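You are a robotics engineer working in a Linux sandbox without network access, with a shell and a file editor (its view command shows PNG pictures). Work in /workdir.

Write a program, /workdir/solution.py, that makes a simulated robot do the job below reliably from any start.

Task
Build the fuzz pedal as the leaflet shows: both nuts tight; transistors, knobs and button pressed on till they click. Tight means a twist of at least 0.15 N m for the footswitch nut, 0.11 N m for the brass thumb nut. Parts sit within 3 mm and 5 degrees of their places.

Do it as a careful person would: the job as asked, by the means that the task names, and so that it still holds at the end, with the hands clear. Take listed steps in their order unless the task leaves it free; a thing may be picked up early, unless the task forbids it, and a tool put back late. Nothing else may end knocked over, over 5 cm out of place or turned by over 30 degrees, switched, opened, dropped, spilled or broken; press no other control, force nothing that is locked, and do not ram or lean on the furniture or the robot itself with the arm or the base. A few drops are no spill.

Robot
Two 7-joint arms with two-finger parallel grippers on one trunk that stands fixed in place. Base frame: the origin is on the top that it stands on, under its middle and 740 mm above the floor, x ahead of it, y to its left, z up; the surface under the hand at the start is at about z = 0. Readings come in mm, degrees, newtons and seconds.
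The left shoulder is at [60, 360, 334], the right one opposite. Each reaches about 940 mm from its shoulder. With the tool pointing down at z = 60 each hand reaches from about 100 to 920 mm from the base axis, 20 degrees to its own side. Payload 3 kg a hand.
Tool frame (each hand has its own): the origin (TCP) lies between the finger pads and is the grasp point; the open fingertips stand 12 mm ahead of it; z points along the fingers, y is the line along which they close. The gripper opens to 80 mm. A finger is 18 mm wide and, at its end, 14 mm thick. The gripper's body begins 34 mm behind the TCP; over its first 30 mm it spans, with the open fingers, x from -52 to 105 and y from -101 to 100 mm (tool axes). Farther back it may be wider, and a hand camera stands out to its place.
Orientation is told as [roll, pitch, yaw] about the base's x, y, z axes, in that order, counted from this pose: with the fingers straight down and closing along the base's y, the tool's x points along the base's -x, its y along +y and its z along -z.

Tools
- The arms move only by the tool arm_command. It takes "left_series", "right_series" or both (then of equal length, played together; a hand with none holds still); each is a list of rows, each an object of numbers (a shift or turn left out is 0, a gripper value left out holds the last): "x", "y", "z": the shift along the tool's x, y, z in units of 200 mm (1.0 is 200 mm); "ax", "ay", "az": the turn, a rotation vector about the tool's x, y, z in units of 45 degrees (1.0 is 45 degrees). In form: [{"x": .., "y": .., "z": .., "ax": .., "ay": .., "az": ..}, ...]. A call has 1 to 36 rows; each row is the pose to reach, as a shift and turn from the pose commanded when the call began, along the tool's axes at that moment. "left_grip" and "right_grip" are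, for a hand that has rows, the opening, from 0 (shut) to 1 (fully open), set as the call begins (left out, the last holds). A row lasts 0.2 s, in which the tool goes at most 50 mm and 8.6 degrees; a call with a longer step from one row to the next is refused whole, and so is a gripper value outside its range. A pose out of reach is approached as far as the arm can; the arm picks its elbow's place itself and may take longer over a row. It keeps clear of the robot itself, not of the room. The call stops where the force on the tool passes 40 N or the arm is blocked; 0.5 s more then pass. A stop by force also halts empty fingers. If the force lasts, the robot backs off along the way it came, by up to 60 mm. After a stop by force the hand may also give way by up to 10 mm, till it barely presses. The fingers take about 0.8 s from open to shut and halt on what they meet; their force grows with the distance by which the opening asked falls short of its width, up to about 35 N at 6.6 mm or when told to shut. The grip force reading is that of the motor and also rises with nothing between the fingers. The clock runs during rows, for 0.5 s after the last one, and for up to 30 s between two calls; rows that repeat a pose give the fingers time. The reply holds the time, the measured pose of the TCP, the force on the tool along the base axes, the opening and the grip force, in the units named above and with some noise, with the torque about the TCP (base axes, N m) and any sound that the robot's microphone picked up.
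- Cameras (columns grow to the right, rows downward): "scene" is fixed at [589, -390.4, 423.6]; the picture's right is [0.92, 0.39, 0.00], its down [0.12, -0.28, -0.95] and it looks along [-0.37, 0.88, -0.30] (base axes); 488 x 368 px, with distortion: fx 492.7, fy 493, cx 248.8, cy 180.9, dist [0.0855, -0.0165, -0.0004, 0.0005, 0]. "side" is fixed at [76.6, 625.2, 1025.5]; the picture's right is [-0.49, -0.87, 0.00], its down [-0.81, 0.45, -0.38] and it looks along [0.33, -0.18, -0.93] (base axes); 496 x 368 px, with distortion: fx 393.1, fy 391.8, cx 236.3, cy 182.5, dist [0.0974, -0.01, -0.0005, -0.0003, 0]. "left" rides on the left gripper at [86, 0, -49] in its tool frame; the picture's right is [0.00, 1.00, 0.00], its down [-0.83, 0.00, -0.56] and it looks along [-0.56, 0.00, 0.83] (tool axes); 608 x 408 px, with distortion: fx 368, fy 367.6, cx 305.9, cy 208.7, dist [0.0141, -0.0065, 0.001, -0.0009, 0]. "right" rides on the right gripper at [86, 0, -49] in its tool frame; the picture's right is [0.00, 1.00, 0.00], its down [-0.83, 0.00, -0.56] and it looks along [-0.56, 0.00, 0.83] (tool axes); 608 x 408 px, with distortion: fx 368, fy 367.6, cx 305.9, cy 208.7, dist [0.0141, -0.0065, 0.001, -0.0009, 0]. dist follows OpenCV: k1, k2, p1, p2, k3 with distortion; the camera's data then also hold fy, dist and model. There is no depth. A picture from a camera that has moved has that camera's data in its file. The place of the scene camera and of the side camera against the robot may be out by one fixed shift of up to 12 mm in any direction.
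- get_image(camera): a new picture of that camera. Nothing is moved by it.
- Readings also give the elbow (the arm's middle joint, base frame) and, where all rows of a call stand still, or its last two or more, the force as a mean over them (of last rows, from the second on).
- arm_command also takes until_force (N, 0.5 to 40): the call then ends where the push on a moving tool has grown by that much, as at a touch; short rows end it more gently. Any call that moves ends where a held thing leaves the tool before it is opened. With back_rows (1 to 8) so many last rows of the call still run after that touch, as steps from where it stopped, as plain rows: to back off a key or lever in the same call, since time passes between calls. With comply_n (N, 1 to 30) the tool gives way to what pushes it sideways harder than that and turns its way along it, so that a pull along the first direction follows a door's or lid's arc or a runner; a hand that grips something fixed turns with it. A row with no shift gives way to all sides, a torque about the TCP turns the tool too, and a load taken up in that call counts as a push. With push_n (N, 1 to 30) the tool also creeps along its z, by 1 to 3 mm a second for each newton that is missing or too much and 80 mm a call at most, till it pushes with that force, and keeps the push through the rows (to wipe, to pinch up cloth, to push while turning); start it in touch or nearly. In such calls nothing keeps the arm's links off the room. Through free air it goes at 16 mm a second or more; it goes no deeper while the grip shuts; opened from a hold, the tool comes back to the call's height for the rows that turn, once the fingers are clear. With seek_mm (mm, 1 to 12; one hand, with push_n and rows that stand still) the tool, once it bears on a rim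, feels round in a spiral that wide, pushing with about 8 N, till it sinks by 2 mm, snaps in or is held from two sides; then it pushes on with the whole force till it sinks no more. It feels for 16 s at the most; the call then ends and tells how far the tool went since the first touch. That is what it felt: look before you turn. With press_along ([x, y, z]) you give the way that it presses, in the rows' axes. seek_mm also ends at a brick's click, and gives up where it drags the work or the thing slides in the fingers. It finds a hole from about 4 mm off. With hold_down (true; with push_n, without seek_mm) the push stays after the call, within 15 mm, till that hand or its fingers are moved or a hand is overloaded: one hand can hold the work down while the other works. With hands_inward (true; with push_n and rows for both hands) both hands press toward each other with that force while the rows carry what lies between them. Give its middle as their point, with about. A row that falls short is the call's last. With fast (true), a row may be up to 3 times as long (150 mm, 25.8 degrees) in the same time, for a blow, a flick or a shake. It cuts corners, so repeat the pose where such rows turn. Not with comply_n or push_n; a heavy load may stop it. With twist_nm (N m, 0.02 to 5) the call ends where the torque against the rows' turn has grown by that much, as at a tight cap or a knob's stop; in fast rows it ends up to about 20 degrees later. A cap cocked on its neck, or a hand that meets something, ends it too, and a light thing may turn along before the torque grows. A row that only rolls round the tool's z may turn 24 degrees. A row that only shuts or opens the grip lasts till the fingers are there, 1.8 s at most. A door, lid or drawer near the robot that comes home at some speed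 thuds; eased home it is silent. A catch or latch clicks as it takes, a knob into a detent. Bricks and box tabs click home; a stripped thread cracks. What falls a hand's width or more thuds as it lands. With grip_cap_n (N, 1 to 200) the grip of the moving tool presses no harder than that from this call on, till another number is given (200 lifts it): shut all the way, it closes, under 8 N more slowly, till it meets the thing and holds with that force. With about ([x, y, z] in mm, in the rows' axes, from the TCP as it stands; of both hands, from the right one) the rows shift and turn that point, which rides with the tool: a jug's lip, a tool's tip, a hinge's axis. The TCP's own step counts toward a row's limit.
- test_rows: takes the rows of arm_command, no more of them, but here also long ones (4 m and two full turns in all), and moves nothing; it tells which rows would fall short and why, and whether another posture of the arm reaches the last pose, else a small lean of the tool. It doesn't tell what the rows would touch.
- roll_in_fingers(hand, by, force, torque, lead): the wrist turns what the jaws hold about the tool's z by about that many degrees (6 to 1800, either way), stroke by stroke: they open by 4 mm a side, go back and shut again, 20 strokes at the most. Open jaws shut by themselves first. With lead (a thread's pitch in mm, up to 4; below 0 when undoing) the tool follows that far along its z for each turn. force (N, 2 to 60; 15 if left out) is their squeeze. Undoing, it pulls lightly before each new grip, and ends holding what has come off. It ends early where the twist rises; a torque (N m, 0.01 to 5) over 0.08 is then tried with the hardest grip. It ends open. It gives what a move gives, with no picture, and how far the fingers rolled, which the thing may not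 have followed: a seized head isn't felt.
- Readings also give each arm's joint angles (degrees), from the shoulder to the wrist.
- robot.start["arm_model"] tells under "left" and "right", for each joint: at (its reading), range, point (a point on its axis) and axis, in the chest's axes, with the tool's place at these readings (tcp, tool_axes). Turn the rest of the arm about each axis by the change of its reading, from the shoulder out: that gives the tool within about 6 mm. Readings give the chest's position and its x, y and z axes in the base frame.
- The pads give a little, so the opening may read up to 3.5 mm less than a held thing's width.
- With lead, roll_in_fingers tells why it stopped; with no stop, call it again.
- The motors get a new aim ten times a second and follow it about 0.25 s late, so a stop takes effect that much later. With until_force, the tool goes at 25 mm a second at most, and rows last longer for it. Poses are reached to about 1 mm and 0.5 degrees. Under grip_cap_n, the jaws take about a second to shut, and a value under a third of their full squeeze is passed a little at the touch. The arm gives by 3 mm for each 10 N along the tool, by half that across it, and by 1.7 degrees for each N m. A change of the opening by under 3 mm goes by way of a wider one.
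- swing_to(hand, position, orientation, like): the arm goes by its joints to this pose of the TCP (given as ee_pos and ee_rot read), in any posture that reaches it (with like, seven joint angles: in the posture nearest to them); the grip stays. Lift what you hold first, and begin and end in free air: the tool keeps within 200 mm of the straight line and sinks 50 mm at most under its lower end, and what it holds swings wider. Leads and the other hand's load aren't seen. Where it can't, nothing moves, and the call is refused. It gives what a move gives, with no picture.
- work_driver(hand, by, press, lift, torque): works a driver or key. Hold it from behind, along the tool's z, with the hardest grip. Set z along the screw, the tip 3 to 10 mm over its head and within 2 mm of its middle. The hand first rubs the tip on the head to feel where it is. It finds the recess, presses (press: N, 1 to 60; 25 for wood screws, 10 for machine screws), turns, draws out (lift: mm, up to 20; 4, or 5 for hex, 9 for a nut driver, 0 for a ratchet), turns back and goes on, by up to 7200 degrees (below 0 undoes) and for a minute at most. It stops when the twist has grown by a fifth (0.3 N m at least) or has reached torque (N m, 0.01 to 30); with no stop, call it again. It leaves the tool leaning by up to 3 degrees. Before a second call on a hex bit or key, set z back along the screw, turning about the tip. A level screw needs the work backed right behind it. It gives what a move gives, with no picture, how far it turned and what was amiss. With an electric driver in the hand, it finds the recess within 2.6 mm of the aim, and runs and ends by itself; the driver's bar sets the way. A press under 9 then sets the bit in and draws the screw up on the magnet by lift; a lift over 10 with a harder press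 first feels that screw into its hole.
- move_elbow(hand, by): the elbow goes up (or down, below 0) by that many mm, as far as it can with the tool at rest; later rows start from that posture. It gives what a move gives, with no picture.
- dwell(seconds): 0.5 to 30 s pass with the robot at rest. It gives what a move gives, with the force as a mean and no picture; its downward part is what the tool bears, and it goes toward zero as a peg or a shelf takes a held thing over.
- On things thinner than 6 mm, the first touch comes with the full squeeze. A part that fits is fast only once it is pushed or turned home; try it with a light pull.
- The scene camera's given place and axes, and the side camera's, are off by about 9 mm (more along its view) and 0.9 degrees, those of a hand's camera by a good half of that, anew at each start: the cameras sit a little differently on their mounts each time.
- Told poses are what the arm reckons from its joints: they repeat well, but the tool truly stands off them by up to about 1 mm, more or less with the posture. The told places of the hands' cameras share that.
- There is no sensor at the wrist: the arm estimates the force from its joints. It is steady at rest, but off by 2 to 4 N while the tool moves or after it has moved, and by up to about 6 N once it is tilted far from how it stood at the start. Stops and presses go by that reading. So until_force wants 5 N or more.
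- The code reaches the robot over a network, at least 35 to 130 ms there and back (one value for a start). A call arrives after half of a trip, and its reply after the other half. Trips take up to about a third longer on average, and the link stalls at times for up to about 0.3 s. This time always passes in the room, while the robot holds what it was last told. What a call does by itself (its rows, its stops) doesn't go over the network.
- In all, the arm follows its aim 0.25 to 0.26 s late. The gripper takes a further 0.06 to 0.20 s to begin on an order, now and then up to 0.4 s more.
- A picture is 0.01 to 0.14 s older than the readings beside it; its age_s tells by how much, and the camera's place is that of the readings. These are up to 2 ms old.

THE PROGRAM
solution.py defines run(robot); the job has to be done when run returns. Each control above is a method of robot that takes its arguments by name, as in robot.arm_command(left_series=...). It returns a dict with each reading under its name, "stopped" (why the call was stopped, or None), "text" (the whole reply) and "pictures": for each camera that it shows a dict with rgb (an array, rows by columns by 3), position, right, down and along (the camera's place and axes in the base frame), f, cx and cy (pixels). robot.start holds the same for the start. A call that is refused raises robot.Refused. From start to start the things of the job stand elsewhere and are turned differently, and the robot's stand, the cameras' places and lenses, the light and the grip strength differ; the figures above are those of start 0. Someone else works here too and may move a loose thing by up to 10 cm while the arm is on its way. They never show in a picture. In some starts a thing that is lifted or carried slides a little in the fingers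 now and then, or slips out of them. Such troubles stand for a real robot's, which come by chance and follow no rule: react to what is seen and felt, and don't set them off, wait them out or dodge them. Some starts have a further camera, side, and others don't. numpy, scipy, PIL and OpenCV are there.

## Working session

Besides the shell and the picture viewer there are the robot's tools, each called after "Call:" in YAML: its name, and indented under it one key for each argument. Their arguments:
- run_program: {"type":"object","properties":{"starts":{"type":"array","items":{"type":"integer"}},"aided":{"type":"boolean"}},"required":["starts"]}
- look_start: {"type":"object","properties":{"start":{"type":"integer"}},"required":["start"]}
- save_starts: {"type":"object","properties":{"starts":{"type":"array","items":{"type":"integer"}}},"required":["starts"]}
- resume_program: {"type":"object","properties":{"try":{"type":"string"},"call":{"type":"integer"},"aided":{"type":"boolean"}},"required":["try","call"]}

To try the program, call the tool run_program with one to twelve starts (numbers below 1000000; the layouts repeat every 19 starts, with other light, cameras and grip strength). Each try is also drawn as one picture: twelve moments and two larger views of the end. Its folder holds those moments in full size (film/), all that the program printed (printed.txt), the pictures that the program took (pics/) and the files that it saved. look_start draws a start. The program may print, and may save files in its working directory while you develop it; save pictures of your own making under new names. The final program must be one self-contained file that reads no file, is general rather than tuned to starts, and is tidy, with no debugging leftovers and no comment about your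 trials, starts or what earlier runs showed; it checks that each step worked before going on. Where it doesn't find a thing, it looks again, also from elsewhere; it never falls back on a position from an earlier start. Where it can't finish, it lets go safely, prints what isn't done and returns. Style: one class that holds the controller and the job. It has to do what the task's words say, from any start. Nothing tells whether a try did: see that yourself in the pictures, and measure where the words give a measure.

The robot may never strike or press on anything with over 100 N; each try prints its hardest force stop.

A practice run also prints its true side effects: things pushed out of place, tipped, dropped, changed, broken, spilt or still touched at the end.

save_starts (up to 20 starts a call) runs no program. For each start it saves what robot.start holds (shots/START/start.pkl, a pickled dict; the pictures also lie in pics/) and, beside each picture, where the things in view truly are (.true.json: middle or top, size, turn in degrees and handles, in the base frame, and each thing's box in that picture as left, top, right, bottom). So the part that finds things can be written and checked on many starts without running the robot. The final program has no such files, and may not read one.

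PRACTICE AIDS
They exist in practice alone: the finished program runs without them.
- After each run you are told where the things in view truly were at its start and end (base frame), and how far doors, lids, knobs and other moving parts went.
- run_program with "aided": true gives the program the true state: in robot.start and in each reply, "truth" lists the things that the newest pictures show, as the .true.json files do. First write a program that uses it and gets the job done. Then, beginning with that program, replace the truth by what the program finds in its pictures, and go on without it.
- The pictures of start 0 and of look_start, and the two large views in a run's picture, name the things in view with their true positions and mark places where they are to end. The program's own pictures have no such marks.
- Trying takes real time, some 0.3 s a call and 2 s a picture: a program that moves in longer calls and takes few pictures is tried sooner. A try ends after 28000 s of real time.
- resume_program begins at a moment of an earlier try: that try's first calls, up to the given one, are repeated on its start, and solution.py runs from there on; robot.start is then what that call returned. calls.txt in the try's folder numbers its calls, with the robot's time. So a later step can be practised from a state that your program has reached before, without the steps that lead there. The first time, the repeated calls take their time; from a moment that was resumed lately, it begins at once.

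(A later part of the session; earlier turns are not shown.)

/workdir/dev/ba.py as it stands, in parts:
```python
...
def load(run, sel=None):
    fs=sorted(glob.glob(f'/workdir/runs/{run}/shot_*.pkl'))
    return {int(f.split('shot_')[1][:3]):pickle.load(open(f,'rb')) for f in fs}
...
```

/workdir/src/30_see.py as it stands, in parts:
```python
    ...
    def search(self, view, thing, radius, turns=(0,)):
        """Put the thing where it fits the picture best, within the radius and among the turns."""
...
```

```bash
cd /workdir; grep -v "ended elsewhere\|true in hand" runs/032_start69/trace.txt | cut -c1-170 | tail -22; echo; grep "stroke\|on thread\|STEP\|SETB" runs/032_start72/trace.txt | cut -c1-120 | awk 'NR>8' | awk 'NR<14 || NR%14==0 || /STEP|SETB|thread|True/' | head -70
```

```text
[167s #72 p29] found spacer 0.81 [293.55  14.12   0.  ] 0.00
[167s #72 p29] found spacer 0.81 [400.23  99.75   0.  ] 0.00
[167s #72 p29] found thumb nut 0.80 [299.69 413.7    0.  ] -0.00
[167s #72 p29] found footswitch nut 0.75 [371.13 487.09   0.  ] -0.00
[167s #72 p29] found button 0.74 [167.26 348.37   0.  ] 0.00
[167s #72 p29] found knob 0.73 [225.58  62.17   0.  ] 0.07
[167s #72 p29] found guitar knob 0.69 [ 300.48 -134.69    0.  ] 0.09
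[167s #72 p29] found guitar knob 0.62 [ 365.47 -134.79    0.  ] 0.07
[167s #72 p29] found guitar knob 0.56 [ 235.53 -134.97    0.  ] 0.05
[167s #72 p29] found guitar switch tip 0.48 [ 436.68 -136.51    0.  ] 0.01
[167s #72 p29] ==== STEP battery
[167s #72 p29] plan battery right 3.74
[194s #78 p30] locate battery 0.88 98 [ 0.65  0.86 -0.16  0.   -0.   -0.21]
[196s #81 p31] locate battery 0.72 196 [ 0.    0.01  0.13  0.    0.   -0.13]
[201s #84 p31] gripped [ 0.65 -0.57  0.36 -0.1   0.   -0.23] 25.70 [0.4 2.  1.4]
[201s #85 p32] in hand battery 0.60 47 [ 0.63  0.44 -0.   -0.    0.    0.13] 25.70
[203s #87 p33] in hand battery 0.79 47 [-0.95  0.25  0.33  0.05 -0.22  0.22] 25.70
[209s #90 p33]   > arm_command {} stopped in row 1 (right hand): the held thing left the tool; the commanded pose is now the measured one | 
[209s #90 p33] SETBACK the battery slipped out of the fingers
[214s #95 p35] survey 2 ['r', 'r'] [ 3  0 90]
[273s #126 p47] survey 12 ['r', 'r', 'r', 'r', 'r', 'r', 'r', 'r', 'r', 'r', 'l', 'l'] [  1  18  75 165 204  64   6]
[329s #155 p60] survey 13 ['l', 'l', 'l', 'l', 'l', 'l', 'l', 'l', 'l', 'l', 'r', 'r', 'r'] [  0  14  63 173 160  42  38  36   7]

[486s #294 p87] ==== STEP thumb nut
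[508s #314 p93] on thread [ 0.05 -0.33 -5.92 -0.   -0.   -0.16] [-2.1 -2.   1.8]
[515s #316 p93] stroke 350 -10.66 10.00 False 3.92 0.18 14.80
[518s #319 p93] stroke 350 10.54 20.54 False 4.72 0.15 15.00
[523s #322 p93] stroke 350 10.34 30.88 False 4.22 0.10 14.80
[526s #325 p93] stroke 350 10.54 41.42 False 4.82 0.11 14.60
[530s #328 p93] stroke 350 9.94 51.42 True 4.42 0.24 15.00
[534s #331 p93] stroke 350 10.54 61.95 False 4.42 0.17 14.80
[538s #334 p93] stroke 350 10.54 72.49 False 5.32 0.13 14.80
[542s #337 p93] stroke 350 10.84 83.33 True 3.92 0.25 15.00
[546s #340 p93] stroke 350 9.84 93.33 True 4.42 0.19 14.80
[550s #343 p93] stroke 350 10.54 103.87 False 4.32 0.08 14.80
[554s #346 p93] stroke 350 10.54 114.41 False 4.92 0.09 15.00
[558s #349 p93] stroke 350 10.34 124.74 False 4.72 0.18 14.80
[566s #355 p93] stroke 350 2.84 145.38 True 4.52 0.17 15.00
[592s #376 p93] stroke 350 5.74 218.51 True 4.12 0.03 14.80
[612s #391 p93] stroke 350 10.54 270.21 True 5.12 0.18 15.00
[636s #409 p93] stroke 350 9.04 330.84 True 4.32 0.14 15.00
[655s #424 p93] stroke 350 10.54 383.24 True 4.12 0.34 14.80
[667s #433 p93] stroke 350 10.04 413.95 False 4.72 0.10 14.80
[721s #475 p93] stroke 350 9.64 556.82 False 3.82 0.04 15.00
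[775s #517 p93] stroke 350 8.74 700.76 True 4.32 0.09 14.60
[787s #526 p93] stroke 350 10.94 732.48 True 4.52 0.14 14.60
[830s #559 p93] stroke 350 9.64 846.32 False 3.52 0.14 14.80
[849s #574 p93] stroke 350 9.64 897.90 True 4.52 0.05 15.00
[879s #598 p93] stroke 350 10.04 980.87 True 3.32 0.27 15.00
[883s #601 p93] stroke 350 10.64 991.51 False 3.22 0.26 15.00
[895s #610 p93] stroke 350 0.84 1022.38 True 2.72 0.09 14.60
[914s #625 p93] stroke 350 10.14 1074.58 True 3.12 0.19 14.80
[926s #634 p93] stroke 350 9.04 1105.95 True 3.22 0.12 15.00
[938s #643 p93] stroke 350 10.84 1137.87 True 2.52 0.18 15.00
[950s #652 p93] stroke 350 10.24 1168.68 True 3.02 0.23 14.60
[969s #667 p93] stroke 350 10.04 1220.24 True 2.82 0.06 14.60
[992s #685 p93] stroke 350 10.54 1282.86 True 2.52 0.22 0.00
[1004s #694 p93] stroke 350 9.74 1314.14 True 2.62 0.20 0.00
[1025s #709 p93] stroke 350 4.54 1365.29 True 2.02 0.04 0.00
[1049s #727 p93] stroke 350 10.44 1427.89 False 2.02 -0.02 0.00
[1073s #745 p93] stroke 350 10.24 1491.62 True 1.62 0.13 0.00
[1077s #748 p93] stroke 350 10.44 1502.06 True 2.12 0.31 0.00
[1081s #751 p93] stroke 350 9.74 1512.06 True 1.42 0.27 0.00
[1086s #756 p94] ==== STEP footswitch nut
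[1111s #778 p100] on thread [-0.27  0.02 -6.46 -0.1  -0.2  -0.16] [-1.2 -1.5  5.9]
[1118s #780 p100] stroke 350 133.24 133.24 True 4.06 0.00 22.80
[1125s #783 p100] stroke 350 143.24 276.47 True 3.56 0.12 22.80
[1138s #789 p100] stroke 350 21.64 308.11 True 4.76 0.16 22.40
[1194s #831 p100] stroke 350 20.54 602.31 False 4.66 0.11 22.60
[1215s #846 p100] stroke 350 21.24 700.20 True 3.26 0.26 23.00
[1251s #873 p100] stroke 350 21.34 889.32 False 3.06 0.11 23.00
[1291s #903 p100] stroke 350 18.04 1092.68 True 2.46 0.23 22.60
[1296s #906 p100] stroke 350 21.44 1114.12 True 3.16 0.24 22.80
[1308s #915 p100] stroke 350 21.24 1178.13 False 2.26 0.10 23.00
[1329s #930 p100] stroke 350 18.74 1281.71 True 1.76 0.26 22.60
[1365s #957 p100] stroke 350 21.64 1465.33 False 2.76 -0.03 22.60
[1422s #999 p100] stroke 350 20.04 1751.14 False 0.66 0.16 22.60
[1458s #1026 p100] stroke 350 5.54 1926.63 True 0.36 0.30 22.60
[1462s #1029 p100] stroke 350 5.84 1936.63 True 0.16 0.08 22.60
[1467s #1034 p101] ==== STEP knob
[1486s #1051 p106] SETBACK the cover is not where it was
[1490s #1053 p106] SETBACK the hand was stopped on its way
[1625s #1145 p133] ==== STEP knob
[1643s #1159 p137] SETBACK the knob slipped out of the fingers
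[1701s #1206 p150] ==== STEP button
```

```bash
cd /workdir; ls dev; grep -l roll_in_fingers runs/*/printed.txt runs/*/calls.txt dev/*.py; grep -h -A1 "roll_in_fingers" runs/*/printed.txt | cut -c1-330 | head -40
```

```text
ba.py
balls.py
dev0.py
e1.py
e10.py
e11.py
e12.py
e13.py
e14.py
e15.py
e2.py
e3.py
e4.py
e5.py
e6.py
e7.py
e8.py
e9.py
full.py
geo.py
kin0.py
lib0.py
mk.sh
off.py
p.sh
sheet.py
show.py
t1.py
t10.py
t11.py
t12.py
t13.py
t14.py
t15.py
t16.py
t17.py
t18.py
t19.py
t2.py
t3.py
t4.py
t5.py
t6.py
t7.py
t8.py
t9.py
truth.py
runs/017_start7/printed.txt
runs/018_start7/printed.txt
runs/017_start7/calls.txt
runs/018_start7/calls.txt
dev/e9.py
[255s #3 p0]   > roll_in_fingers {'hand': 'right', 'by': 180, 'force': 20, 'torque': 0.25, 'lead': 1} None | fingers rolled: 180.0 / strokes: 2
t: 254.9
--
[316s #5 p1]   > roll_in_fingers {'hand': 'right', 'by': 1800, 'force': 20, 'torque': 0.25, 'lead': 1} None | fingers rolled: 970.0 / strokes: 6
t: 315.5
--
[364s #7 p2]   > roll_in_fingers {'hand': 'right', 'by': 720, 'force': 20, 'torque': 0.25, 'lead': 1} None | fingers rolled: 720.0 / strokes: 5
t: 363.5
--
[416s #1 p-1]   > roll_in_fingers {'hand': 'right', 'by': 720, 'force': 20, 'torque': 0.25, 'lead': 1} None | fingers rolled: 720.0 / strokes: 5
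[416s #1 p-1] now [ 0.33  0.94  0.7   0.3   0.4  -0.4 ] [ 0.  -2.4  0.4] [0.2, 0.05, -0.01] 35.90 63.98 ['stopped', 'text', 't', 'fingers rolled', 'strokes', 'truth', 'pictures']
--
[438s #3 p0]   > roll_in_fingers {'hand': 'right', 'by': 90, 'force': 20, 'torque': 0.25, 'lead': 1} None | fingers rolled: 90.0 / strokes: 2
[438s #3 p0] now [ -0.37   0.51   1.2    0.22   0.68 -30.6 ] [-0.7 -3.5  0.5] [0.28, -0.03, 0.03] 35.90 90.63 ['stopped', 'text', 't', 'fingers rolled', 'strokes', 'truth', 'pictures']
```

```bash
cd /workdir; awk '/STEP thumb nut/{f=1} f' runs/032_start72/trace.txt | grep -v "true in hand" | head -24 | cut -c1-260; echo ...; awk '/STEP footswitch nut/{f=1} f' runs/032_start72/trace.txt | grep -v "true in hand" | sed -n 12,22p | cut -c1-260
```

```text
[486s #294 p87] ==== STEP thumb nut
[486s #294 p87] plan thumb nut right 1.99
[490s #297 p88] locate thumb nut 0.83 93 [ 0.64  1.15  0.05  0.   -0.   -0.  ]
[493s #300 p89] locate thumb nut 0.85 187 [-0.05 -0.01  0.03 -0.   -0.    0.  ]
[497s #303 p89] gripped [-0.26 -0.2   0.17  0.1  -0.1  -0.2 ] 15.00 [-1.8 -1.4 -0.3]
[497s #304 p90] in hand thumb nut 0.73 57 [ 0.31  0.01  0.   -0.   -0.    0.  ] 15.00
[499s #306 p91] in hand thumb nut 0.77 58 [ 0.11  0.04  0.04  0.02 -0.15  0.  ] 15.00
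[502s #309 p92] locate cover 0.93 227 [-0.25  0.28  0.2   0.    0.   -0.1 ]
[505s #312 p93] in hand thumb nut 0.74 57 [-0.1   0.04  0.13 -0.01 -0.16  0.  ] 14.80
[505s #312 p93] locate cover 0.90 366 [ 0.23 -0.13  0.34  0.    0.    0.05]
[507s #313 p93] over [ -0.03  -0.05 -10.52   0.2   -0.    -0.16]
[508s #314 p93] on thread [ 0.05 -0.33 -5.92 -0.   -0.   -0.16] [-2.1 -2.   1.8]
[515s #316 p93] stroke 350 -10.66 10.00 False 3.92 0.18 14.80
[518s #319 p93] stroke 350 10.54 20.54 False 4.72 0.15 15.00
[523s #322 p93] stroke 350 10.34 30.88 False 4.22 0.10 14.80
[526s #325 p93] stroke 350 10.54 41.42 False 4.82 0.11 14.60
[530s #328 p93] stroke 350 9.94 51.42 True 4.42 0.24 15.00
[534s #331 p93] stroke 350 10.54 61.95 False 4.42 0.17 14.80
[538s #334 p93] stroke 350 10.54 72.49 False 5.32 0.13 14.80
[542s #337 p93] stroke 350 10.84 83.33 True 3.92 0.25 15.00
[546s #340 p93] stroke 350 9.84 93.33 True 4.42 0.19 14.80
[550s #343 p93] stroke 350 10.54 103.87 False 4.32 0.08 14.80
[554s #346 p93] stroke 350 10.54 114.41 False 4.92 0.09 15.00
[558s #349 p93] stroke 350 10.34 124.74 False 4.72 0.18 14.80
...
[1111s #778 p100] on thread [-0.27  0.02 -6.46 -0.1  -0.2  -0.16] [-1.2 -1.5  5.9]
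[1118s #780 p100] stroke 350 133.24 133.24 True 4.06 0.00 22.80
[1125s #783 p100] stroke 350 143.24 276.47 True 3.56 0.12 22.80
[1133s #786 p100] stroke 350 -9.76 286.47 False 4.36 0.22 23.00
[1138s #789 p100] stroke 350 21.64 308.11 True 4.76 0.16 22.40
[1142s #792 p100] stroke 350 21.24 329.34 False 4.36 0.24 22.80
[1146s #795 p100] stroke 350 21.44 350.78 False 4.06 0.13 23.00
[1151s #798 p100] stroke 350 21.54 372.32 False 4.76 0.05 22.40
[1154s #801 p100] stroke 350 20.34 392.65 False 3.66 0.15 22.60
[1158s #804 p100] stroke 350 20.54 413.19 False 4.66 -0.01 23.00
[1162s #807 p100] stroke 350 20.74 433.93 False 4.46 0.01 22.40
```

```bash
cd /workdir; for r in 019 020 021; do echo == $r; grep -v "^left\|^right\|^chest\|^t:" runs/${r}_start*/printed.txt | cut -c1-200 | grep -i "stroke\|twist\|tight\|nut" | head -42; done; ls runs/032_start72 | grep -v "shot_\|state_"
```

```text
== 019
== 020
== 021
calls.txt
film
film.png
pics
printed.txt
solution.py
start.pkl
trace.txt
```

```bash
cd /workdir; grep -l "twist_nm" runs/*/calls.txt | tr '\n' ' '; echo; for r in $(grep -l "twist_nm" runs/0[12]*/calls.txt); do d=$(dirname $r); echo == $d; cut -c1-150 $d/printed.txt | grep -v "^left\|^right\|^chest\|^t:" | head -34; done | head -130
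```

```text
(no output)
```

```bash
cd /workdir; grep -l "twist_nm" dev/*.py runs/*/solution.py | tr '\n' ' '; echo; ls runs | tr '\n' ' '; echo; sed -n 1,60p dev/e10.py; tail -45 runs/018_start7/printed.txt | cut -c1-200
```

```text
dev/dev0.py dev/e11.py dev/e7.py runs/010_start7/solution.py runs/011_start7/solution.py runs/016_start7/solution.py runs/017_start7/solution.py runs/022_start7/solution.py runs/026_start7/solution.py runs/032_start57/solution.py runs/032_start58/solution.py runs/032_start59/solution.py runs/032_start60/solution.py runs/032_start61/solution.py runs/032_start62/solution.py runs/032_start63/solution.py runs/032_start64/solution.py runs/032_start68/solution.py runs/032_start69/solution.py runs/032_start70/solution.py runs/032_start72/solution.py 
002_start2 003_start7 004_start7 005_start7 006_start7 007_start7 008_start7 009_start7 010_start7 011_start7 012_start7 013_start7 014_start7 015_start7 016_start7 017_start7 018_start7 019_start7 020_start7 021_start7 022_start7 023_start7 024_start7 025_start7 026_start7 027_start19 027_start20 027_start21 027_start37 028_start38 028_start41 028_start42 028_start43 028_start44 028_start45 028_start46 028_start47 028_start48 028_start49 028_start50 028_start56 029_start44 030_start45 031_start45 032_start57 032_start58 032_start59 032_start60 032_start61 032_start62 032_start63 032_start64 032_start68 032_start69 032_start70 032_start72 
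def run(robot):
    b=Dev(robot); L,R=b.arms; arm=R
    b.leaflet=frame(516,176,0,1)
    def probe():
        p0=arm.pose
        for k in range(4):
            r=robot.get_image(camera='right'); c=b.told_camera(r['pictures']['right'])@inverse(arm.mount)
            if 'right_ee_pos' in r: b.note(r,arm)
            print('  ',r.get('t'),offset(p0,arm.pose),offset(p0,c),offset(arm.aim,arm.pose))
            if k: b.call('dwell',seconds=0.5)
        return r
    for yaw in (0,90,180):
        b.go(R,[frame(350,150,150,yaw)@DOWN]); print('swing',yaw); r=probe()
        b.move(R,frame(30,0,-40)@arm.aim); print('move'); probe()
    print(r['text'], list(r))
[416s #1 p-1]   > roll_in_fingers {'hand': 'right', 'by': 720, 'force': 20, 'torque': 0.25, 'lead': 1} None | fingers rolled: 720.0 / strokes: 5
[416s #1 p-1] now [ 0.33  0.94  0.7   0.3   0.4  -0.4 ] [ 0.  -2.4  0.4] [0.2, 0.05, -0.01] 35.90 63.98 ['stopped', 'text', 't', 'fingers rolled', 'strokes', 'truth', 'pictures']
    truth footswitch nut [337.0, 147.0, 54.0] 155.0 0 [49.0, 58.0]
    truth base [397.0, 163.0, 29.0] 15.0 0 [0.0, 57.0]
[438s #3 p0]   > roll_in_fingers {'hand': 'right', 'by': 90, 'force': 20, 'torque': 0.25, 'lead': 1} None | fingers rolled: 90.0 / strokes: 2
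[438s #3 p0] now [ -0.37   0.51   1.2    0.22   0.68 -30.6 ] [-0.7 -3.5  0.5] [0.28, -0.03, 0.03] 35.90 90.63 ['stopped', 'text', 't', 'fingers rolled', 'strokes', 'truth', 'pictures']
    truth footswitch nut [337.0, 147.0, 54.0] 155.0 0 [49.0, 58.0]
    truth base [397.0, 163.0, 29.0] 15.0 0 [0.0, 57.0]
[439s #5 p1] now [  0.45  -0.07   1.2    0.39   0.7  -91.3 ] [-0.4 -2.5  0. ] [0.3, 0.05, 0.01] 35.90 91.93 ['stopped', 'text', 't', 'truth', 'pictures']
    truth footswitch nut [337.0, 147.0, 54.0] 155.0 0 [49.0, 58.0]
    truth base [397.0, 163.0, 29.0] 15.0 0 [0.0, 57.0]
[441s #7 p2] now [  0.16   0.16   0.8    0.32   0.78 -90.5 ] [-0.4 -2.3  0.3] [0.21, 0.06, 0.0] 22.60 94.37 ['stopped', 'text', 't', 'truth', 'pictures']
    truth footswitch nut [337.0, 147.0, 54.0] 155.0 0 [49.0, 58.0]
    truth base [397.0, 163.0, 29.0] 15.0 0 [0.0, 57.0]
[443s #9 p3] now [  0.16   0.16   0.8    0.31   0.79 -89.3 ] [-0.7 -1.4  0.2] [0.15, 0.05, 0.17] 22.60 97.64 ['stopped', 'text', 't', 'truth', 'pictures']
    truth footswitch nut [337.0, 147.0, 54.0] 154.0 0 [49.0, 58.0]
    truth base [397.0, 163.0, 29.0] 15.0 0 [0.0, 57.0]
[444s #11 p4] now [  0.13   0.25   0.8    0.31   0.8  -87.2 ] [ 0.2 -1.6  0.5] [0.22, 0.09, 0.18] 22.60 101.79 ['stopped', 'text', 't', 'truth', 'pictures']
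    truth footswitch nut [337.0, 147.0, 54.0] 153.0 0 [49.0, 58.0]
    truth base [397.0, 163.0, 29.0] 15.0 0 [0.0, 57.0]
[446s #13 p5] now [  0.16   0.16   0.8    0.3    0.8  -85.1 ] [ 0.4 -1.5  0.5] [0.19, 0.11, 0.24] 22.60 105.44 ['stopped', 'text', 't', 'truth', 'pictures']
    truth footswitch nut [337.0, 147.0, 54.0] 151.0 0 [49.0, 58.0]
    truth base [397.0, 163.0, 29.0] 15.0 0 [0.0, 57.0]
[447s #15 p6] now [  0.16   0.16   0.8    0.3    0.81 -83.  ] [ 0.1 -2.3  0.5] [0.24, 0.1, 0.24] 22.90 108.25 ['stopped', 'text', 't', 'truth', 'pictures']
    truth footswitch nut [337.0, 147.0, 54.0] 151.0 0 [49.0, 58.0]
    truth base [397.0, 163.0, 29.0] 15.0 0 [0.0, 57.0]
[449s #17 p7] now [  0.19   0.06   0.8    0.3    0.81 -81.2 ] [ 0.2 -1.9  0.8] [0.3, 0.1, 0.27] 22.90 111.28 ['stopped', 'text', 't', 'truth', 'pictures']
    truth footswitch nut [337.0, 147.0, 54.0] 151.0 0 [49.0, 58.0]
    truth base [397.0, 163.0, 29.0] 15.0 0 [0.0, 57.0]
[451s #19 p8] now [  0.16   0.16   0.8   -0.05   0.4  -79.1 ] [ 0.5 -3.3  0.9] [0.41, 0.11, 0.24] 22.90 114.22 ['stopped', 'text', 't', 'truth', 'pictures']
    truth footswitch nut [337.0, 147.0, 54.0] 150.0 0 [49.0, 58.0]
    truth base [397.0, 163.0, 29.0] 15.0 0 [0.0, 57.0]
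[452s #21 p9] now [  0.16   0.16   0.9   -0.05   0.4  -78.6 ] [ 0.1 -3.4  1. ] [0.41, 0.1, 0.1] 32.00 116.02 ['stopped', 'text', 't', 'truth', 'pictures']
    truth footswitch nut [337.0, 147.0, 53.0] 150.0 0 [49.0, 58.0]
    truth base [397.0, 163.0, 29.0] 15.0 0 [0.0, 57.0]
```

```bash
cd /workdir; cat dev/e11.py | cut -c1-200; for r in 022 026; do echo == $r; grep -v "^left\|^right\|^chest\|^t:" runs/${r}_start7/printed.txt | cut -c1-170 | grep -i "stroke\|on thread\|STEP\|twist" | head -50; done
```

```text
def run(robot):
    robot.start=dict(robot.start); s0=pickle.load(open('/workdir/shots/7/start.pkl','rb'))
    robot.start['pictures']=s0['pictures']
    b=Dev(robot); L,R=b.arms; t0=time.time(); arm=R
    b.restore('/workdir/runs/025_start7/state_thumdone.pkl'); L.calibrated=False
    get=lambda k:[t for t in b.things if t.kind==k]
    base,=get('base'); board,=get('board'); sw,=get('footswitch'); cover,=get('cover')
    def stats(width):
        for opening in (0,width+8):
            for lim in (0.1,0.15,0.2,0.25,0.3,0.4):
                out=[]
                for k in range(3):
                    a=arm.aim; r=b.send(arm,np.linspace(0,48,7)[:,None]*(0,0,0,0,0,1),opening,twist_nm=lim); out.append((bool(r['stopped']),round(offset(a,arm.pose)[5]),arm.twist))
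                    b.send(arm,[np.zeros(6)]+list(np.linspace(0,1,8)[1:,None]*offset(arm.aim,a)),width+8)
                print('STAT',opening,lim,out)
    b.move(arm,above(arm.aim,-HOVER)); b.look(arm); b.tell('thumb nut'); stats(16); b.look(arm); b.tell('thumb nut'); b.move(arm,above(arm.aim,HOVER))
    for kind,seat,entry,width in (('footswitch nut',frame(-62,0,43),20,24),):
        thing,=get(kind)
        plan=b.plan(thing,b.free_places(thing,np.array([300,0])),True)
        b.pick(thing,plan); b.set_down(arm,plan.put.posture,plan.put.place); plan=b.plan(thing,[cover.pose@seat])
        b.pick(thing,plan)
        home=b.approach(arm,cover,seat,entry); b.save(kind[:4])
        def st(w): b.trace(w,offset(home,arm.pose)[[0,1,2,5]],arm.force,arm.twist,arm.gap,b.reply['right_grip_force'])
        over=arm.aim; rise=arm.pose[2,3]-home[2,3]
        b.move(arm,frame(z=-rise+4)@over,step=5); st('down'); b.look(arm); b.tell(thing.kind)
        back,forth=b.roll_room(arm,arm.q); print(back,forth)
        b.roll(arm,back); st('back'); b.look(arm); b.tell(thing.kind)
        start=arm.aim; turned=0; n=0
        while turned<2900 and n<2:
            r=b.roll(arm,forth-back,0,twist_nm=0.17); done=(offset(start,arm.pose)[5]+20)%360-20; turned+=done
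            b.trace('stroke',turned,arm.pose[2,3]-home[2,3],arm.twist,arm.gap); n+=bool(r['stopped']) and done<60
            b.look(arm); b.tell(kind)
            b.roll(arm,-done,width+6)
            b.move(arm,frame(z=-min(4,max(0,turned/360-1.5)))@start)
        stats(24); b.look(arm); b.tell(kind)
        thing.pose=cover.pose@seat; arm.load=None; b.move(arm,above(arm.aim,HOVER)); b.refine(thing,[b.look(arm)]); b.tell('base'); b.tell('transistor'); b.tell('footswitch'); b.save(kind[:4]+'done')
    for thing,seat,entry in ((get('knob')[0],frame(38,14.5,44),12),(get('knob')[1],frame(38,-14.5,44),12),(get('button')[0],frame(-62,0,54),8)):
        plan=b.plan(thing,[cover.pose@seat])
        if not b.pick(thing,plan): continue
        home=b.approach(arm,cover,seat,entry); b.save(thing.kind+str(b.calls))
        for force in (7,12,18,25):
            r=b.move(arm,frame(z=home[2,3]-arm.pose[2,3]-force*0.3-2)@arm.aim,step=5,until_force=force); b.trace('down',force,offset(home,arm.pose),arm.force); b.look(arm); b.tell(thing.kind); b.tell(
            if 'snap' in r['text']: break
        b.release(arm); b.refine(thing,[b.look(arm)]); print(offset(cover.pose@seat,thing.pose)); b.tell(thing.kind)
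== 022
[282s #68 p18]   > arm_command {'twist_nm': 0.12, 'right_grip': 0.0} stopped in row 6 (right hand): the torque grew by the amount asked; the commanded pose is now the mea
   twist [0.03, 0.04, 0.04, 0.04, 0.05, 0.05] 0.041666666666666664 -7.993093818664582
   twist [0.09, 0.09, 0.1, 0.1] 0.095 7.006890941614503
   twist [0.03, 0.07, 0.06, 0.07] 0.0575 22.00687560379259
   twist [0.04, 0.02, 0.03, 0.03] 0.03 37.006859952929645
   twist [0.01, 0.04, 0.05, 0.03] 0.0325 52.006843758308314
   twist [0.02, 0.01, 0.02, 0.01, 0.0, 0.01] 0.011666666666666667 52.00665565013918
   twist [0.04, 0.04, 0.05, 0.04] 0.0425 37.10654072853364
   twist [0.04, 0.05, 0.06, 0.06] 0.0525 52.306843427152806
== 026
[395s #3 p0]   > arm_command {'twist_nm': 0.1, 'right_grip': 0.0} stopped in row 3 (right hand): the torque grew by the amount asked; the commanded pose is now the measur
[398s #5 p0]   > arm_command {'twist_nm': 0.1, 'right_grip': 0.0} stopped in row 3 (right hand): the torque grew by the amount asked; the commanded pose is now the measur
[402s #7 p0]   > arm_command {'twist_nm': 0.1, 'right_grip': 0.0} stopped in row 3 (right hand): the torque grew by the amount asked; the commanded pose is now the measur
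[406s #9 p0]   > arm_command {'twist_nm': 0.15, 'right_grip': 0.0} stopped in row 3 (right hand): the torque grew by the amount asked; the commanded pose is now the measu
[410s #11 p0]   > arm_command {'twist_nm': 0.15, 'right_grip': 0.0} stopped in row 3 (right hand): the torque grew by the amount asked; the commanded pose is now the meas
[415s #13 p0]   > arm_command {'twist_nm': 0.15, 'right_grip': 0.0} stopped in row 7 (right hand): the torque grew by the amount asked; the commanded pose is now the meas
[420s #15 p0]   > arm_command {'twist_nm': 0.2, 'right_grip': 0.0} stopped in row 7 (right hand): the torque grew by the amount asked; the commanded pose is now the measu
[430s #19 p0]   > arm_command {'twist_nm': 0.2, 'right_grip': 0.0} stopped in row 7 (right hand): the torque grew by the amount asked; the commanded pose is now the measu
[444s #25 p0]   > arm_command {'twist_nm': 0.25, 'right_grip': 0.0} stopped in row 4 (right hand): the torque grew by the amount asked; the commanded pose is now the meas
[460s #31 p0]   > arm_command {'twist_nm': 0.3, 'right_grip': 0.0} stopped in row 7 (right hand): the torque grew by the amount asked; the commanded pose is now the measu
[598s #117 p13] stroke 319.55 3.85 0.01 22.90
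[608s #121 p14] stroke 639.81 3.65 -0.06 23.10
[618s #125 p15]   > arm_command {'twist_nm': 0.17, 'right_grip': 0.0} stopped in row 15 (right hand): the torque grew by the amount asked; the commanded pose is now the m
[618s #125 p15] stroke 948.56 3.45 0.15 22.60
[626s #129 p16] stroke 1268.32 3.35 0.11 23.10
[634s #133 p17]   > arm_command {'twist_nm': 0.17, 'right_grip': 0.0} stopped in row 9 (right hand): the torque grew by the amount asked; the commanded pose is now the me
[634s #133 p17] stroke 1411.87 2.25 0.08 22.60
[640s #137 p18]   > arm_command {'twist_nm': 0.17, 'right_grip': 0.0} stopped in row 7 (right hand): the torque grew by the amount asked; the commanded pose is now the me
[640s #137 p18] stroke 1518.02 1.15 0.13 22.90
[649s #141 p19] stroke 1838.08 1.05 0.08 23.10
[658s #145 p20] stroke 2157.83 0.55 0.00 22.60
[664s #149 p21]   > arm_command {'twist_nm': 0.17, 'right_grip': 0.0} stopped in row 4 (right hand): the torque grew by the amount asked; the commanded pose is now the me
[664s #149 p21] stroke 2205.39 -0.25 0.00 22.90
[668s #153 p22]   > arm_command {'twist_nm': 0.17, 'right_grip': 0.0} stopped in row 4 (right hand): the torque grew by the amount asked; the commanded pose is now the me
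[668s #153 p22] stroke 2230.64 -0.35 0.13 22.90
[672s #157 p23]   > arm_command {'twist_nm': 0.1, 'right_grip': 0.0} stopped in row 3 (right hand): the torque grew by the amount asked; the commanded pose is now the mea
[675s #159 p23]   > arm_command {'twist_nm': 0.1, 'right_grip': 0.0} stopped in row 2 (right hand): the torque grew by the amount asked; the commanded pose is now the mea
[679s #161 p23]   > arm_command {'twist_nm': 0.1, 'right_grip': 0.0} stopped in row 3 (right hand): the torque grew by the amount asked; the commanded pose is now the mea
[683s #163 p23]   > arm_command {'twist_nm': 0.15, 'right_grip': 0.0} stopped in row 3 (right hand): the torque grew by the amount asked; the commanded pose is now the me
[687s #165 p23]   > arm_command {'twist_nm': 0.15, 'right_grip': 0.0} stopped in row 3 (right hand): the torque grew by the amount asked; the commanded pose is now the me
[691s #167 p23]   > arm_command {'twist_nm': 0.15, 'right_grip': 0.0} stopped in row 6 (right hand): the torque grew by the amount asked; the commanded pose is now the me
[696s #169 p23]   > arm_command {'twist_nm': 0.2, 'right_grip': 0.0} stopped in row 6 (right hand): the torque grew by the amount asked; the commanded pose is now the mea
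[700s #171 p23]   > arm_command {'twist_nm': 0.2, 'right_grip': 0.0} stopped in row 5 (right hand): the torque grew by the amount asked; the commanded pose is now the mea
[704s #173 p23]   > arm_command {'twist_nm': 0.2, 'right_grip': 0.0} stopped in row 3 (right hand): the torque grew by the amount asked; the commanded pose is now the mea
[715s #177 p23]   > arm_command {'twist_nm': 0.25, 'right_grip': 0.0} stopped in row 6 (right hand): the torque grew by the amount asked; the commanded pose is now the me
[720s #179 p23]   > arm_command {'twist_nm': 0.25, 'right_grip': 0.0} stopped in row 7 (right hand): the torque grew by the amount asked; the commanded pose is now the me
[736s #185 p23]   > arm_command {'twist_nm': 0.3, 'right_grip': 0.0} stopped in row 6 (right hand): the torque grew by the amount asked; the commanded pose is now the mea
```

```bash
cd /workdir; grep STAT runs/026_start7/printed.txt | cut -c1-170; grep -h "twist" runs/022_start7/printed.txt | grep -v arm_command | cut -c1-150 | head -30; python3 - <<'E'
import pickle,glob
for f in sorted(glob.glob('runs/032_*/start.pkl')):
    s=pickle.load(open(f,'rb')); print(f, [k for k in s if 'grip' in k], s.get('left_grip_force'), list(s['pictures']))
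    
print(s['text'][:1500])
E
```

```text
STAT 0 0.1 [(True, 1, 0.09), (True, 2, 0.18), (True, 1, 0.09)]
STAT 0 0.15 [(True, 2, 0.25), (True, 3, 0.07), (True, 32, 0.23)]
STAT 0 0.2 [(True, 30, 0.24), (False, 48, -0.08), (True, 31, 0.3)]
STAT 0 0.25 [(False, 48, -0.02), (False, 48, 0.06), (True, 6, 0.2)]
STAT 0 0.3 [(False, 48, -0.07), (False, 48, 0.03), (True, 33, 0.1)]
STAT 0 0.4 [(False, 48, 0.03), (False, 48, 0.05), (False, 48, 0.07)]
STAT 24 0.1 [(False, 48, 0.03), (False, 48, -0.04), (False, 49, 0.07)]
STAT 24 0.15 [(False, 48, 0.02), (False, 48, 0.01), (False, 49, 0.1)]
STAT 24 0.2 [(False, 48, 0.09), (False, 49, 0.05), (False, 48, 0.04)]
STAT 24 0.25 [(False, 48, 0.08), (False, 48, 0.04), (False, 48, 0.05)]
STAT 24 0.3 [(False, 48, 0.09), (False, 48, 0.04), (False, 48, 0.01)]
STAT 24 0.4 [(False, 48, 0.08), (False, 48, 0.03), (False, 49, 0.1)]
STAT 0 0.1 [(True, 0, 0.0), (True, 0, -0.01), (True, 0, 0.02)]
STAT 0 0.15 [(True, 0, 0.1), (True, 1, 0.11), (True, 26, 0.06)]
STAT 0 0.2 [(True, 24, 0.13), (True, 22, -0.08), (True, 1, 0.07)]
STAT 0 0.25 [(False, 48, 0.07), (True, 24, 0.04), (True, 33, 0.03)]
STAT 0 0.3 [(False, 48, -0.06), (False, 48, 0.07), (True, 26, 0.22)]
STAT 0 0.4 [(False, 48, 0.05), (False, 48, 0.02), (False, 48, 0.11)]
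STAT 32 0.1 [(False, 48, -0.02), (False, 48, 0.1), (False, 48, -0.03)]
STAT 32 0.15 [(False, 48, 0.1), (False, 48, -0.01), (False, 48, 0.07)]
STAT 32 0.2 [(False, 48, 0.12), (False, 48, 0.01), (False, 48, -0.01)]
STAT 32 0.25 [(False, 48, 0.04), (False, 48, 0.05), (False, 48, 0.0)]
STAT 32 0.3 [(False, 48, 0.06), (False, 48, 0.04), (False, 48, 0.13)]
STAT 32 0.4 [(False, 48, -0.05), (False, 48, 0.02), (False, 48, 0.03)]
   twist [0.03, 0.04, 0.04, 0.04, 0.05, 0.05] 0.041666666666666664 -7.993093818664582
   twist [0.09, 0.09, 0.1, 0.1] 0.095 7.006890941614503
   twist [0.03, 0.07, 0.06, 0.07] 0.0575 22.00687560379259
   twist [0.04, 0.02, 0.03, 0.03] 0.03 37.006859952929645
   twist [0.01, 0.04, 0.05, 0.03] 0.0325 52.006843758308314
   twist [0.02, 0.01, 0.02, 0.01, 0.0, 0.01] 0.011666666666666667 52.00665565013918
   twist [0.04, 0.04, 0.05, 0.04] 0.0425 37.10654072853364
   twist [0.04, 0.05, 0.06, 0.06] 0.0525 52.306843427152806
runs/032_start57/start.pkl ['left_grip_force', 'right_grip_force'] 0.1 ['scene', 'right', 'left', 'side']
runs/032_start58/start.pkl ['left_grip_force', 'right_grip_force'] 0.1 ['scene', 'right', 'left', 'side']
runs/032_start59/start.pkl ['left_grip_force', 'right_grip_force'] 0.0 ['scene', 'right', 'left', 'side']
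runs/032_start60/start.pkl ['left_grip_force', 'right_grip_force'] 0.1 ['scene', 'right', 'left', 'side']
runs/032_start61/start.pkl ['left_grip_force', 'right_grip_force'] 0.1 ['scene', 'right', 'left', 'side']
runs/032_start62/start.pkl ['left_grip_force', 'right_grip_force'] 0.2 ['scene', 'right', 'left', 'side']
runs/032_start63/start.pkl ['left_grip_force', 'right_grip_force'] 0.0 ['scene', 'right', 'left', 'side']
runs/032_start64/start.pkl ['left_grip_force', 'right_grip_force'] 0.1 ['scene', 'right', 'left', 'side']
runs/032_start68/start.pkl ['left_grip_force', 'right_grip_force'] 0.0 ['scene', 'right', 'left', 'side']
runs/032_start69/start.pkl ['left_grip_force', 'right_grip_force'] 0.0 ['scene', 'right', 'left', 'side']
runs/032_start70/start.pkl ['left_grip_force', 'right_grip_force'] 0.0 ['scene', 'right', 'left', 'side']
runs/032_start72/start.pkl ['left_grip_force', 'right_grip_force'] 0.1 ['scene', 'right', 'left', 'side']
t: 0.0
left_ee_pos: [528.2, 414.7, 290.4]
left_ee_rot: [0.0, 0.0, 0.1]
left_force: [0.0, 0.0, 0.0]
left_wrist_torque: [0.0, 0.0, 0.0]
left_finger_gap: 80.1
left_grip_force: 0.1
left_joint angles: [-5.4, -10.1, -1.3, 136.6, -0.2, 53.5, -6.4]
left_elbow: [85.0, 363.9, 660.0]
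right_ee_pos: [483.5, -39.1, 254.7]
right_ee_rot: [0.0, 0.0, 0.1]
right_force: [0.0, 0.0, 0.0]
right_wrist_torque: [0.0, 0.0, 0.0]
right_finger_gap: 80.1
right_grip_force: 0.0
right_joint angles: [32.6, 2.6, 4.6, 127.6, -0.3, 49.8, 37.3]
right_elbow: [138.0, -303.0, 645.8]
chest position: [-0.0, -0.0, 333.9]
chest axes: [[1.0, 0.0, 0.0], [0.0, 1.0, 0.0], [0.0, 0.0, 1.0]]
```

```bash
cd /workdir; for s in 57 59 64 69 72; do echo == $s; grep "true in hand" runs/032_start$s/trace.txt | python3 -c "
import sys,re
for l in sys.stdin:
    m=re.search(r'hand \[(.*)\] tilt (\S+)',l); v=[float(x) for x in m.group(1).split()]
    if max(map(abs,v))>1.3 or float(m.group(2))>1: print(l.strip())
"; done; awk '/STEP knob/{f=1} f' runs/032_start72/trace.txt | grep -v "true in hand\|elsewhere" | cut -c1-170 | head -70
```

```text
== 57
== 59
[214s #81 p32]     true in hand [ 0.1 -1.6  0. ] tilt 0 yaw 0
[400s #218 p65]     true in hand [-1.5 -0.   0.1] tilt 0 yaw -11
[431s #243 p71]     true in hand [-19.7 -18.5   7.4] tilt 0 yaw -160
[486s #291 p85]     true in hand [-0.5  1.4  0.6] tilt 0 yaw -59
[506s #307 p89]     true in hand [-0.4  1.4 -0.4] tilt 0 yaw 1
== 64
[241s #159 p53]     true in hand [-18.9 -19.1   9.6] tilt 0 yaw 160
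[294s #204 p65]     true in hand [ 0.3 -1.4 -0.4] tilt 0 yaw 70
== 69
== 72
[353s #183 p57]     true in hand [-18.7 -19.5   8.3] tilt 0 yaw -25
[1694s #1200 p148]     true in hand [-23.7  13.9  15.8] tilt 0 yaw -124
[1467s #1034 p101] ==== STEP knob
[1467s #1034 p101] plan knob right 2.42
[1475s #1039 p102] locate knob 0.77 119 [ 0.39  1.29 -0.04 -0.   -0.   -0.13]
[1478s #1042 p103] locate knob 0.64 239 [-0.06  0.02  0.22 -0.   -0.   -0.16]
[1482s #1045 p103] gripped [ 0.03 -0.13  0.19 -0.    0.    0.07] 16.00 [-2.8 -0.3 -0.2]
[1482s #1046 p104] in hand knob 0.43 83 [0.39 0.23 0.   0.   0.   0.  ] 16.00
[1483s #1048 p105] in hand knob 0.57 83 [-0.13 -0.01  0.11  0.06 -0.12  0.  ] 16.00
[1486s #1051 p106] locate cover 0.11 253 [ 7.71  4.56  0.04 -0.    0.    2.18]
[1486s #1051 p106] SETBACK the cover is not where it was
[1490s #1053 p106]   > arm_command {} stopped in row 2 (right hand): the force on the tool passed its limit at 43 N (the readings are from after the stop); the commanded 
[1490s #1053 p106] SETBACK the hand was stopped on its way
[1503s #1063 p108] survey 2 ['r', 'r'] [ 0  5 88]
[1554s #1092 p122] survey 14 ['r', 'r', 'r', 'r', 'r', 'r', 'r', 'r', 'r', 'r', 'r', 'l', 'l', 'l'] [  0  19  51 177 144 120  34   5]
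[1554s #1092 p122] found cover 0.52 [320.72 226.31   6.  ] 51.45
[1554s #1092 p122] relay knob left 2.73
[1566s #1095 p123] locate knob 0.66 120 [ 1.67 -0.22  0.01 -0.    0.    0.28]
[1569s #1098 p124] locate knob 0.54 239 [ 0.01  0.04  0.21 -0.   -0.    0.13]
[1572s #1101 p124] gripped [ 0.08  0.09 -0.1  -0.03  0.1  -0.2 ] 16.00 [-0.6 -2.2  0.5]
[1572s #1102 p125] in hand knob 0.51 11 [ 0.16  0.19  0.   -0.    0.    0.  ] 16.00
[1574s #1104 p126] in hand knob 0.54 51 [ 0.36  0.52  0.23 -0.12 -0.   -0.  ] 16.00
[1582s #1110 p126] plan knob right 3.64
[1591s #1115 p127] locate knob 0.81 119 [ 1.77  1.9  -0.02 -0.   -0.   -0.14]
[1594s #1118 p128] locate knob 0.66 239 [-0.04  0.04  0.3   0.   -0.   -0.24]
[1598s #1121 p128] gripped [-0.04  0.29  0.08 -0.2   0.1   0.14] 16.00 [-1.8 -0.1  2.1]
[1598s #1122 p129] in hand knob 0.42 79 [ 0.39  0.47  0.   -0.    0.   -0.  ] 16.00
[1599s #1124 p130] in hand knob 0.55 79 [-0.14 -0.07  0.28  0.06 -0.22  0.  ] 16.00
[1606s #1128 p131] locate cover 0.97 215 [ 0.38  0.43 -0.48 -0.   -0.   -0.05]
[1609s #1131 p132] in hand knob 0.64 78 [-0.22  0.01  0.36  0.05 -0.31  0.  ] 16.00
[1609s #1131 p132] locate cover 0.93 326 [ 0.04  0.03 -0.   -0.   -0.    0.04]
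[1610s #1132 p132] over [ -0.12  -0.5  -13.97   0.1    0.    -0.21]
[1612s #1133 p132] down 7 [ -0.04  -0.32 -11.57   0.1    0.    -0.21] [-1.8  0.3  1. ]
[1613s #1134 p132] down 13 [  0.08   0.71 -11.36   0.1    0.    -0.21] [-1.   0.   2.7]
[1616s #1137 p132] down 7 [  0.21   0.01 -11.56   0.1    0.    -0.21] [-0.4  0.9  1.6]
[1618s #1138 p132] down 13 [  1.22   0.32 -11.16   0.1    0.    -0.21] [-0.5  0.3  3.4]
[1621s #1141 p132]   > arm_command {'until_force': 7} TOUCH | heard: snap / stops so far: 1, the hardest at 43 N
[1621s #1141 p132] down 7 [-1.25  0.93 -0.66  0.    0.   -0.21] [-0.9 -0.9  2.2]
[1625s #1145 p133] confirm knob 0.76 119 [ 0.46  0.29  0.2   0.   -0.    0.04]
[1625s #1145 p133]     true seat knob [ 1.  -0.7] foot 51.00 want 50.51 tilt 0
[1625s #1145 p133] saved 1145
[1625s #1145 p133] ==== STEP knob
[1625s #1145 p133] relay knob right 3.57
[1630s #1148 p134] locate knob 0.71 124 [ 0.69  1.08  0.01 -0.   -0.   -0.47]
[1632s #1151 p135] locate knob 0.54 244 [ 0.05 -0.04  0.01 -0.   -0.   -0.64]
[1636s #1154 p135] gripped [-0.09 -0.35 -0.17  0.13 -0.1  -0.08] 15.80 [-3.2 -1.7  0.7]
[1636s #1155 p136] in hand knob 0.83 80 [ 1.06 -0.23  0.   -0.    0.   -0.  ] 15.80
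[1638s #1157 p137] in hand knob 0.77 80 [-0.09  0.03  0.2  -0.    0.07  0.  ] 15.80
[1643s #1159 p137]   > swing_to {'hand': 'right', 'position': [412.6949377746774, 150.89707156615708, 89.35449273934901], 'orientation': [8.025175572268745e-11, 19.999999
[1643s #1159 p137] SETBACK the knob slipped out of the fingers
[1649s #1164 p139] survey 2 ['r', 'r'] [ 0  0 84]
[1649s #1164 p139] found knob 0.75 [482.44 194.26   0.  ] 0.17
[1649s #1164 p139] relay knob right 3.48
[1655s #1167 p140] locate knob 0.79 120 [ 0.34  1.01 -0.02  0.    0.    0.03]
[1658s #1170 p141] locate knob 0.54 240 [ 0.   -0.06  0.06  0.    0.    0.02]
[1662s #1173 p141] gripped [-0.03  0.77 -0.17  0.06  0.1   0.2 ] 16.00 [-1.2  1.1  1.3]
[1662s #1174 p142] in hand knob 0.37 86 [ 0.44  0.09  0.    0.    0.   -0.  ] 16.00
[1663s #1176 p143] in hand knob 0.65 79 [0.14 0.8  0.42 0.01 0.22 0.  ] 16.00
[1675s #1182 p143] plan knob right 1.78
[1679s #1185 p144] locate knob 0.77 119 [-2.05  1.87 -0.04 -0.   -0.    0.11]
[1682s #1188 p145] locate knob 0.69 239 [-0.03  0.01  0.17 -0.   -0.    0.08]
[1686s #1191 p145] gripped [ 0.02  0.49 -0.07 -0.    0.    0.06] 15.80 [-1.6 -1.   1.6]
[1686s #1192 p146] in hand knob 0.39 76 [ 0.2   0.61  0.   -0.    0.   -0.  ] 15.80
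[1688s #1194 p147] in hand knob 0.41 78 [-0.13 -0.02  0.04 -0.05  0.07 -0.  ] 15.80
[1692s #1197 p148] locate cover 0.97 153 [-0.2  -0.02  0.04 -0.    0.    0.03]
[1694s #1200 p149] in hand knob 0.64 76 [-0.12 -0.02  0.27  0.1  -0.35  0.  ] 15.80
[1694s #1200 p149] locate cover 0.91 247 [-0.16 -0.1   0.32 -0.    0.   -0.02]
[1696s #1201 p149] over [ -0.27   0.13 -13.96  -0.    -0.1   -0.11]
[1698s #1202 p149]   > arm_command {'until_force': 7} TOUCH | heard: snap / stops so far: 1, the hardest at 43 N
[1698s #1202 p149] down 7 [-0.54 -0.83 -0.26 -0.   -0.1  -0.11] [-0.8 -0.5  1.9]
[1701s #1206 p150] confirm knob 0.73 120 [ 0.45 -0.3   0.1  -0.   -0.   -0.04]
[1701s #1206 p150]     true seat knob [ 0.5 -0.3] foot 51.00 want 50.87 tilt 0
```

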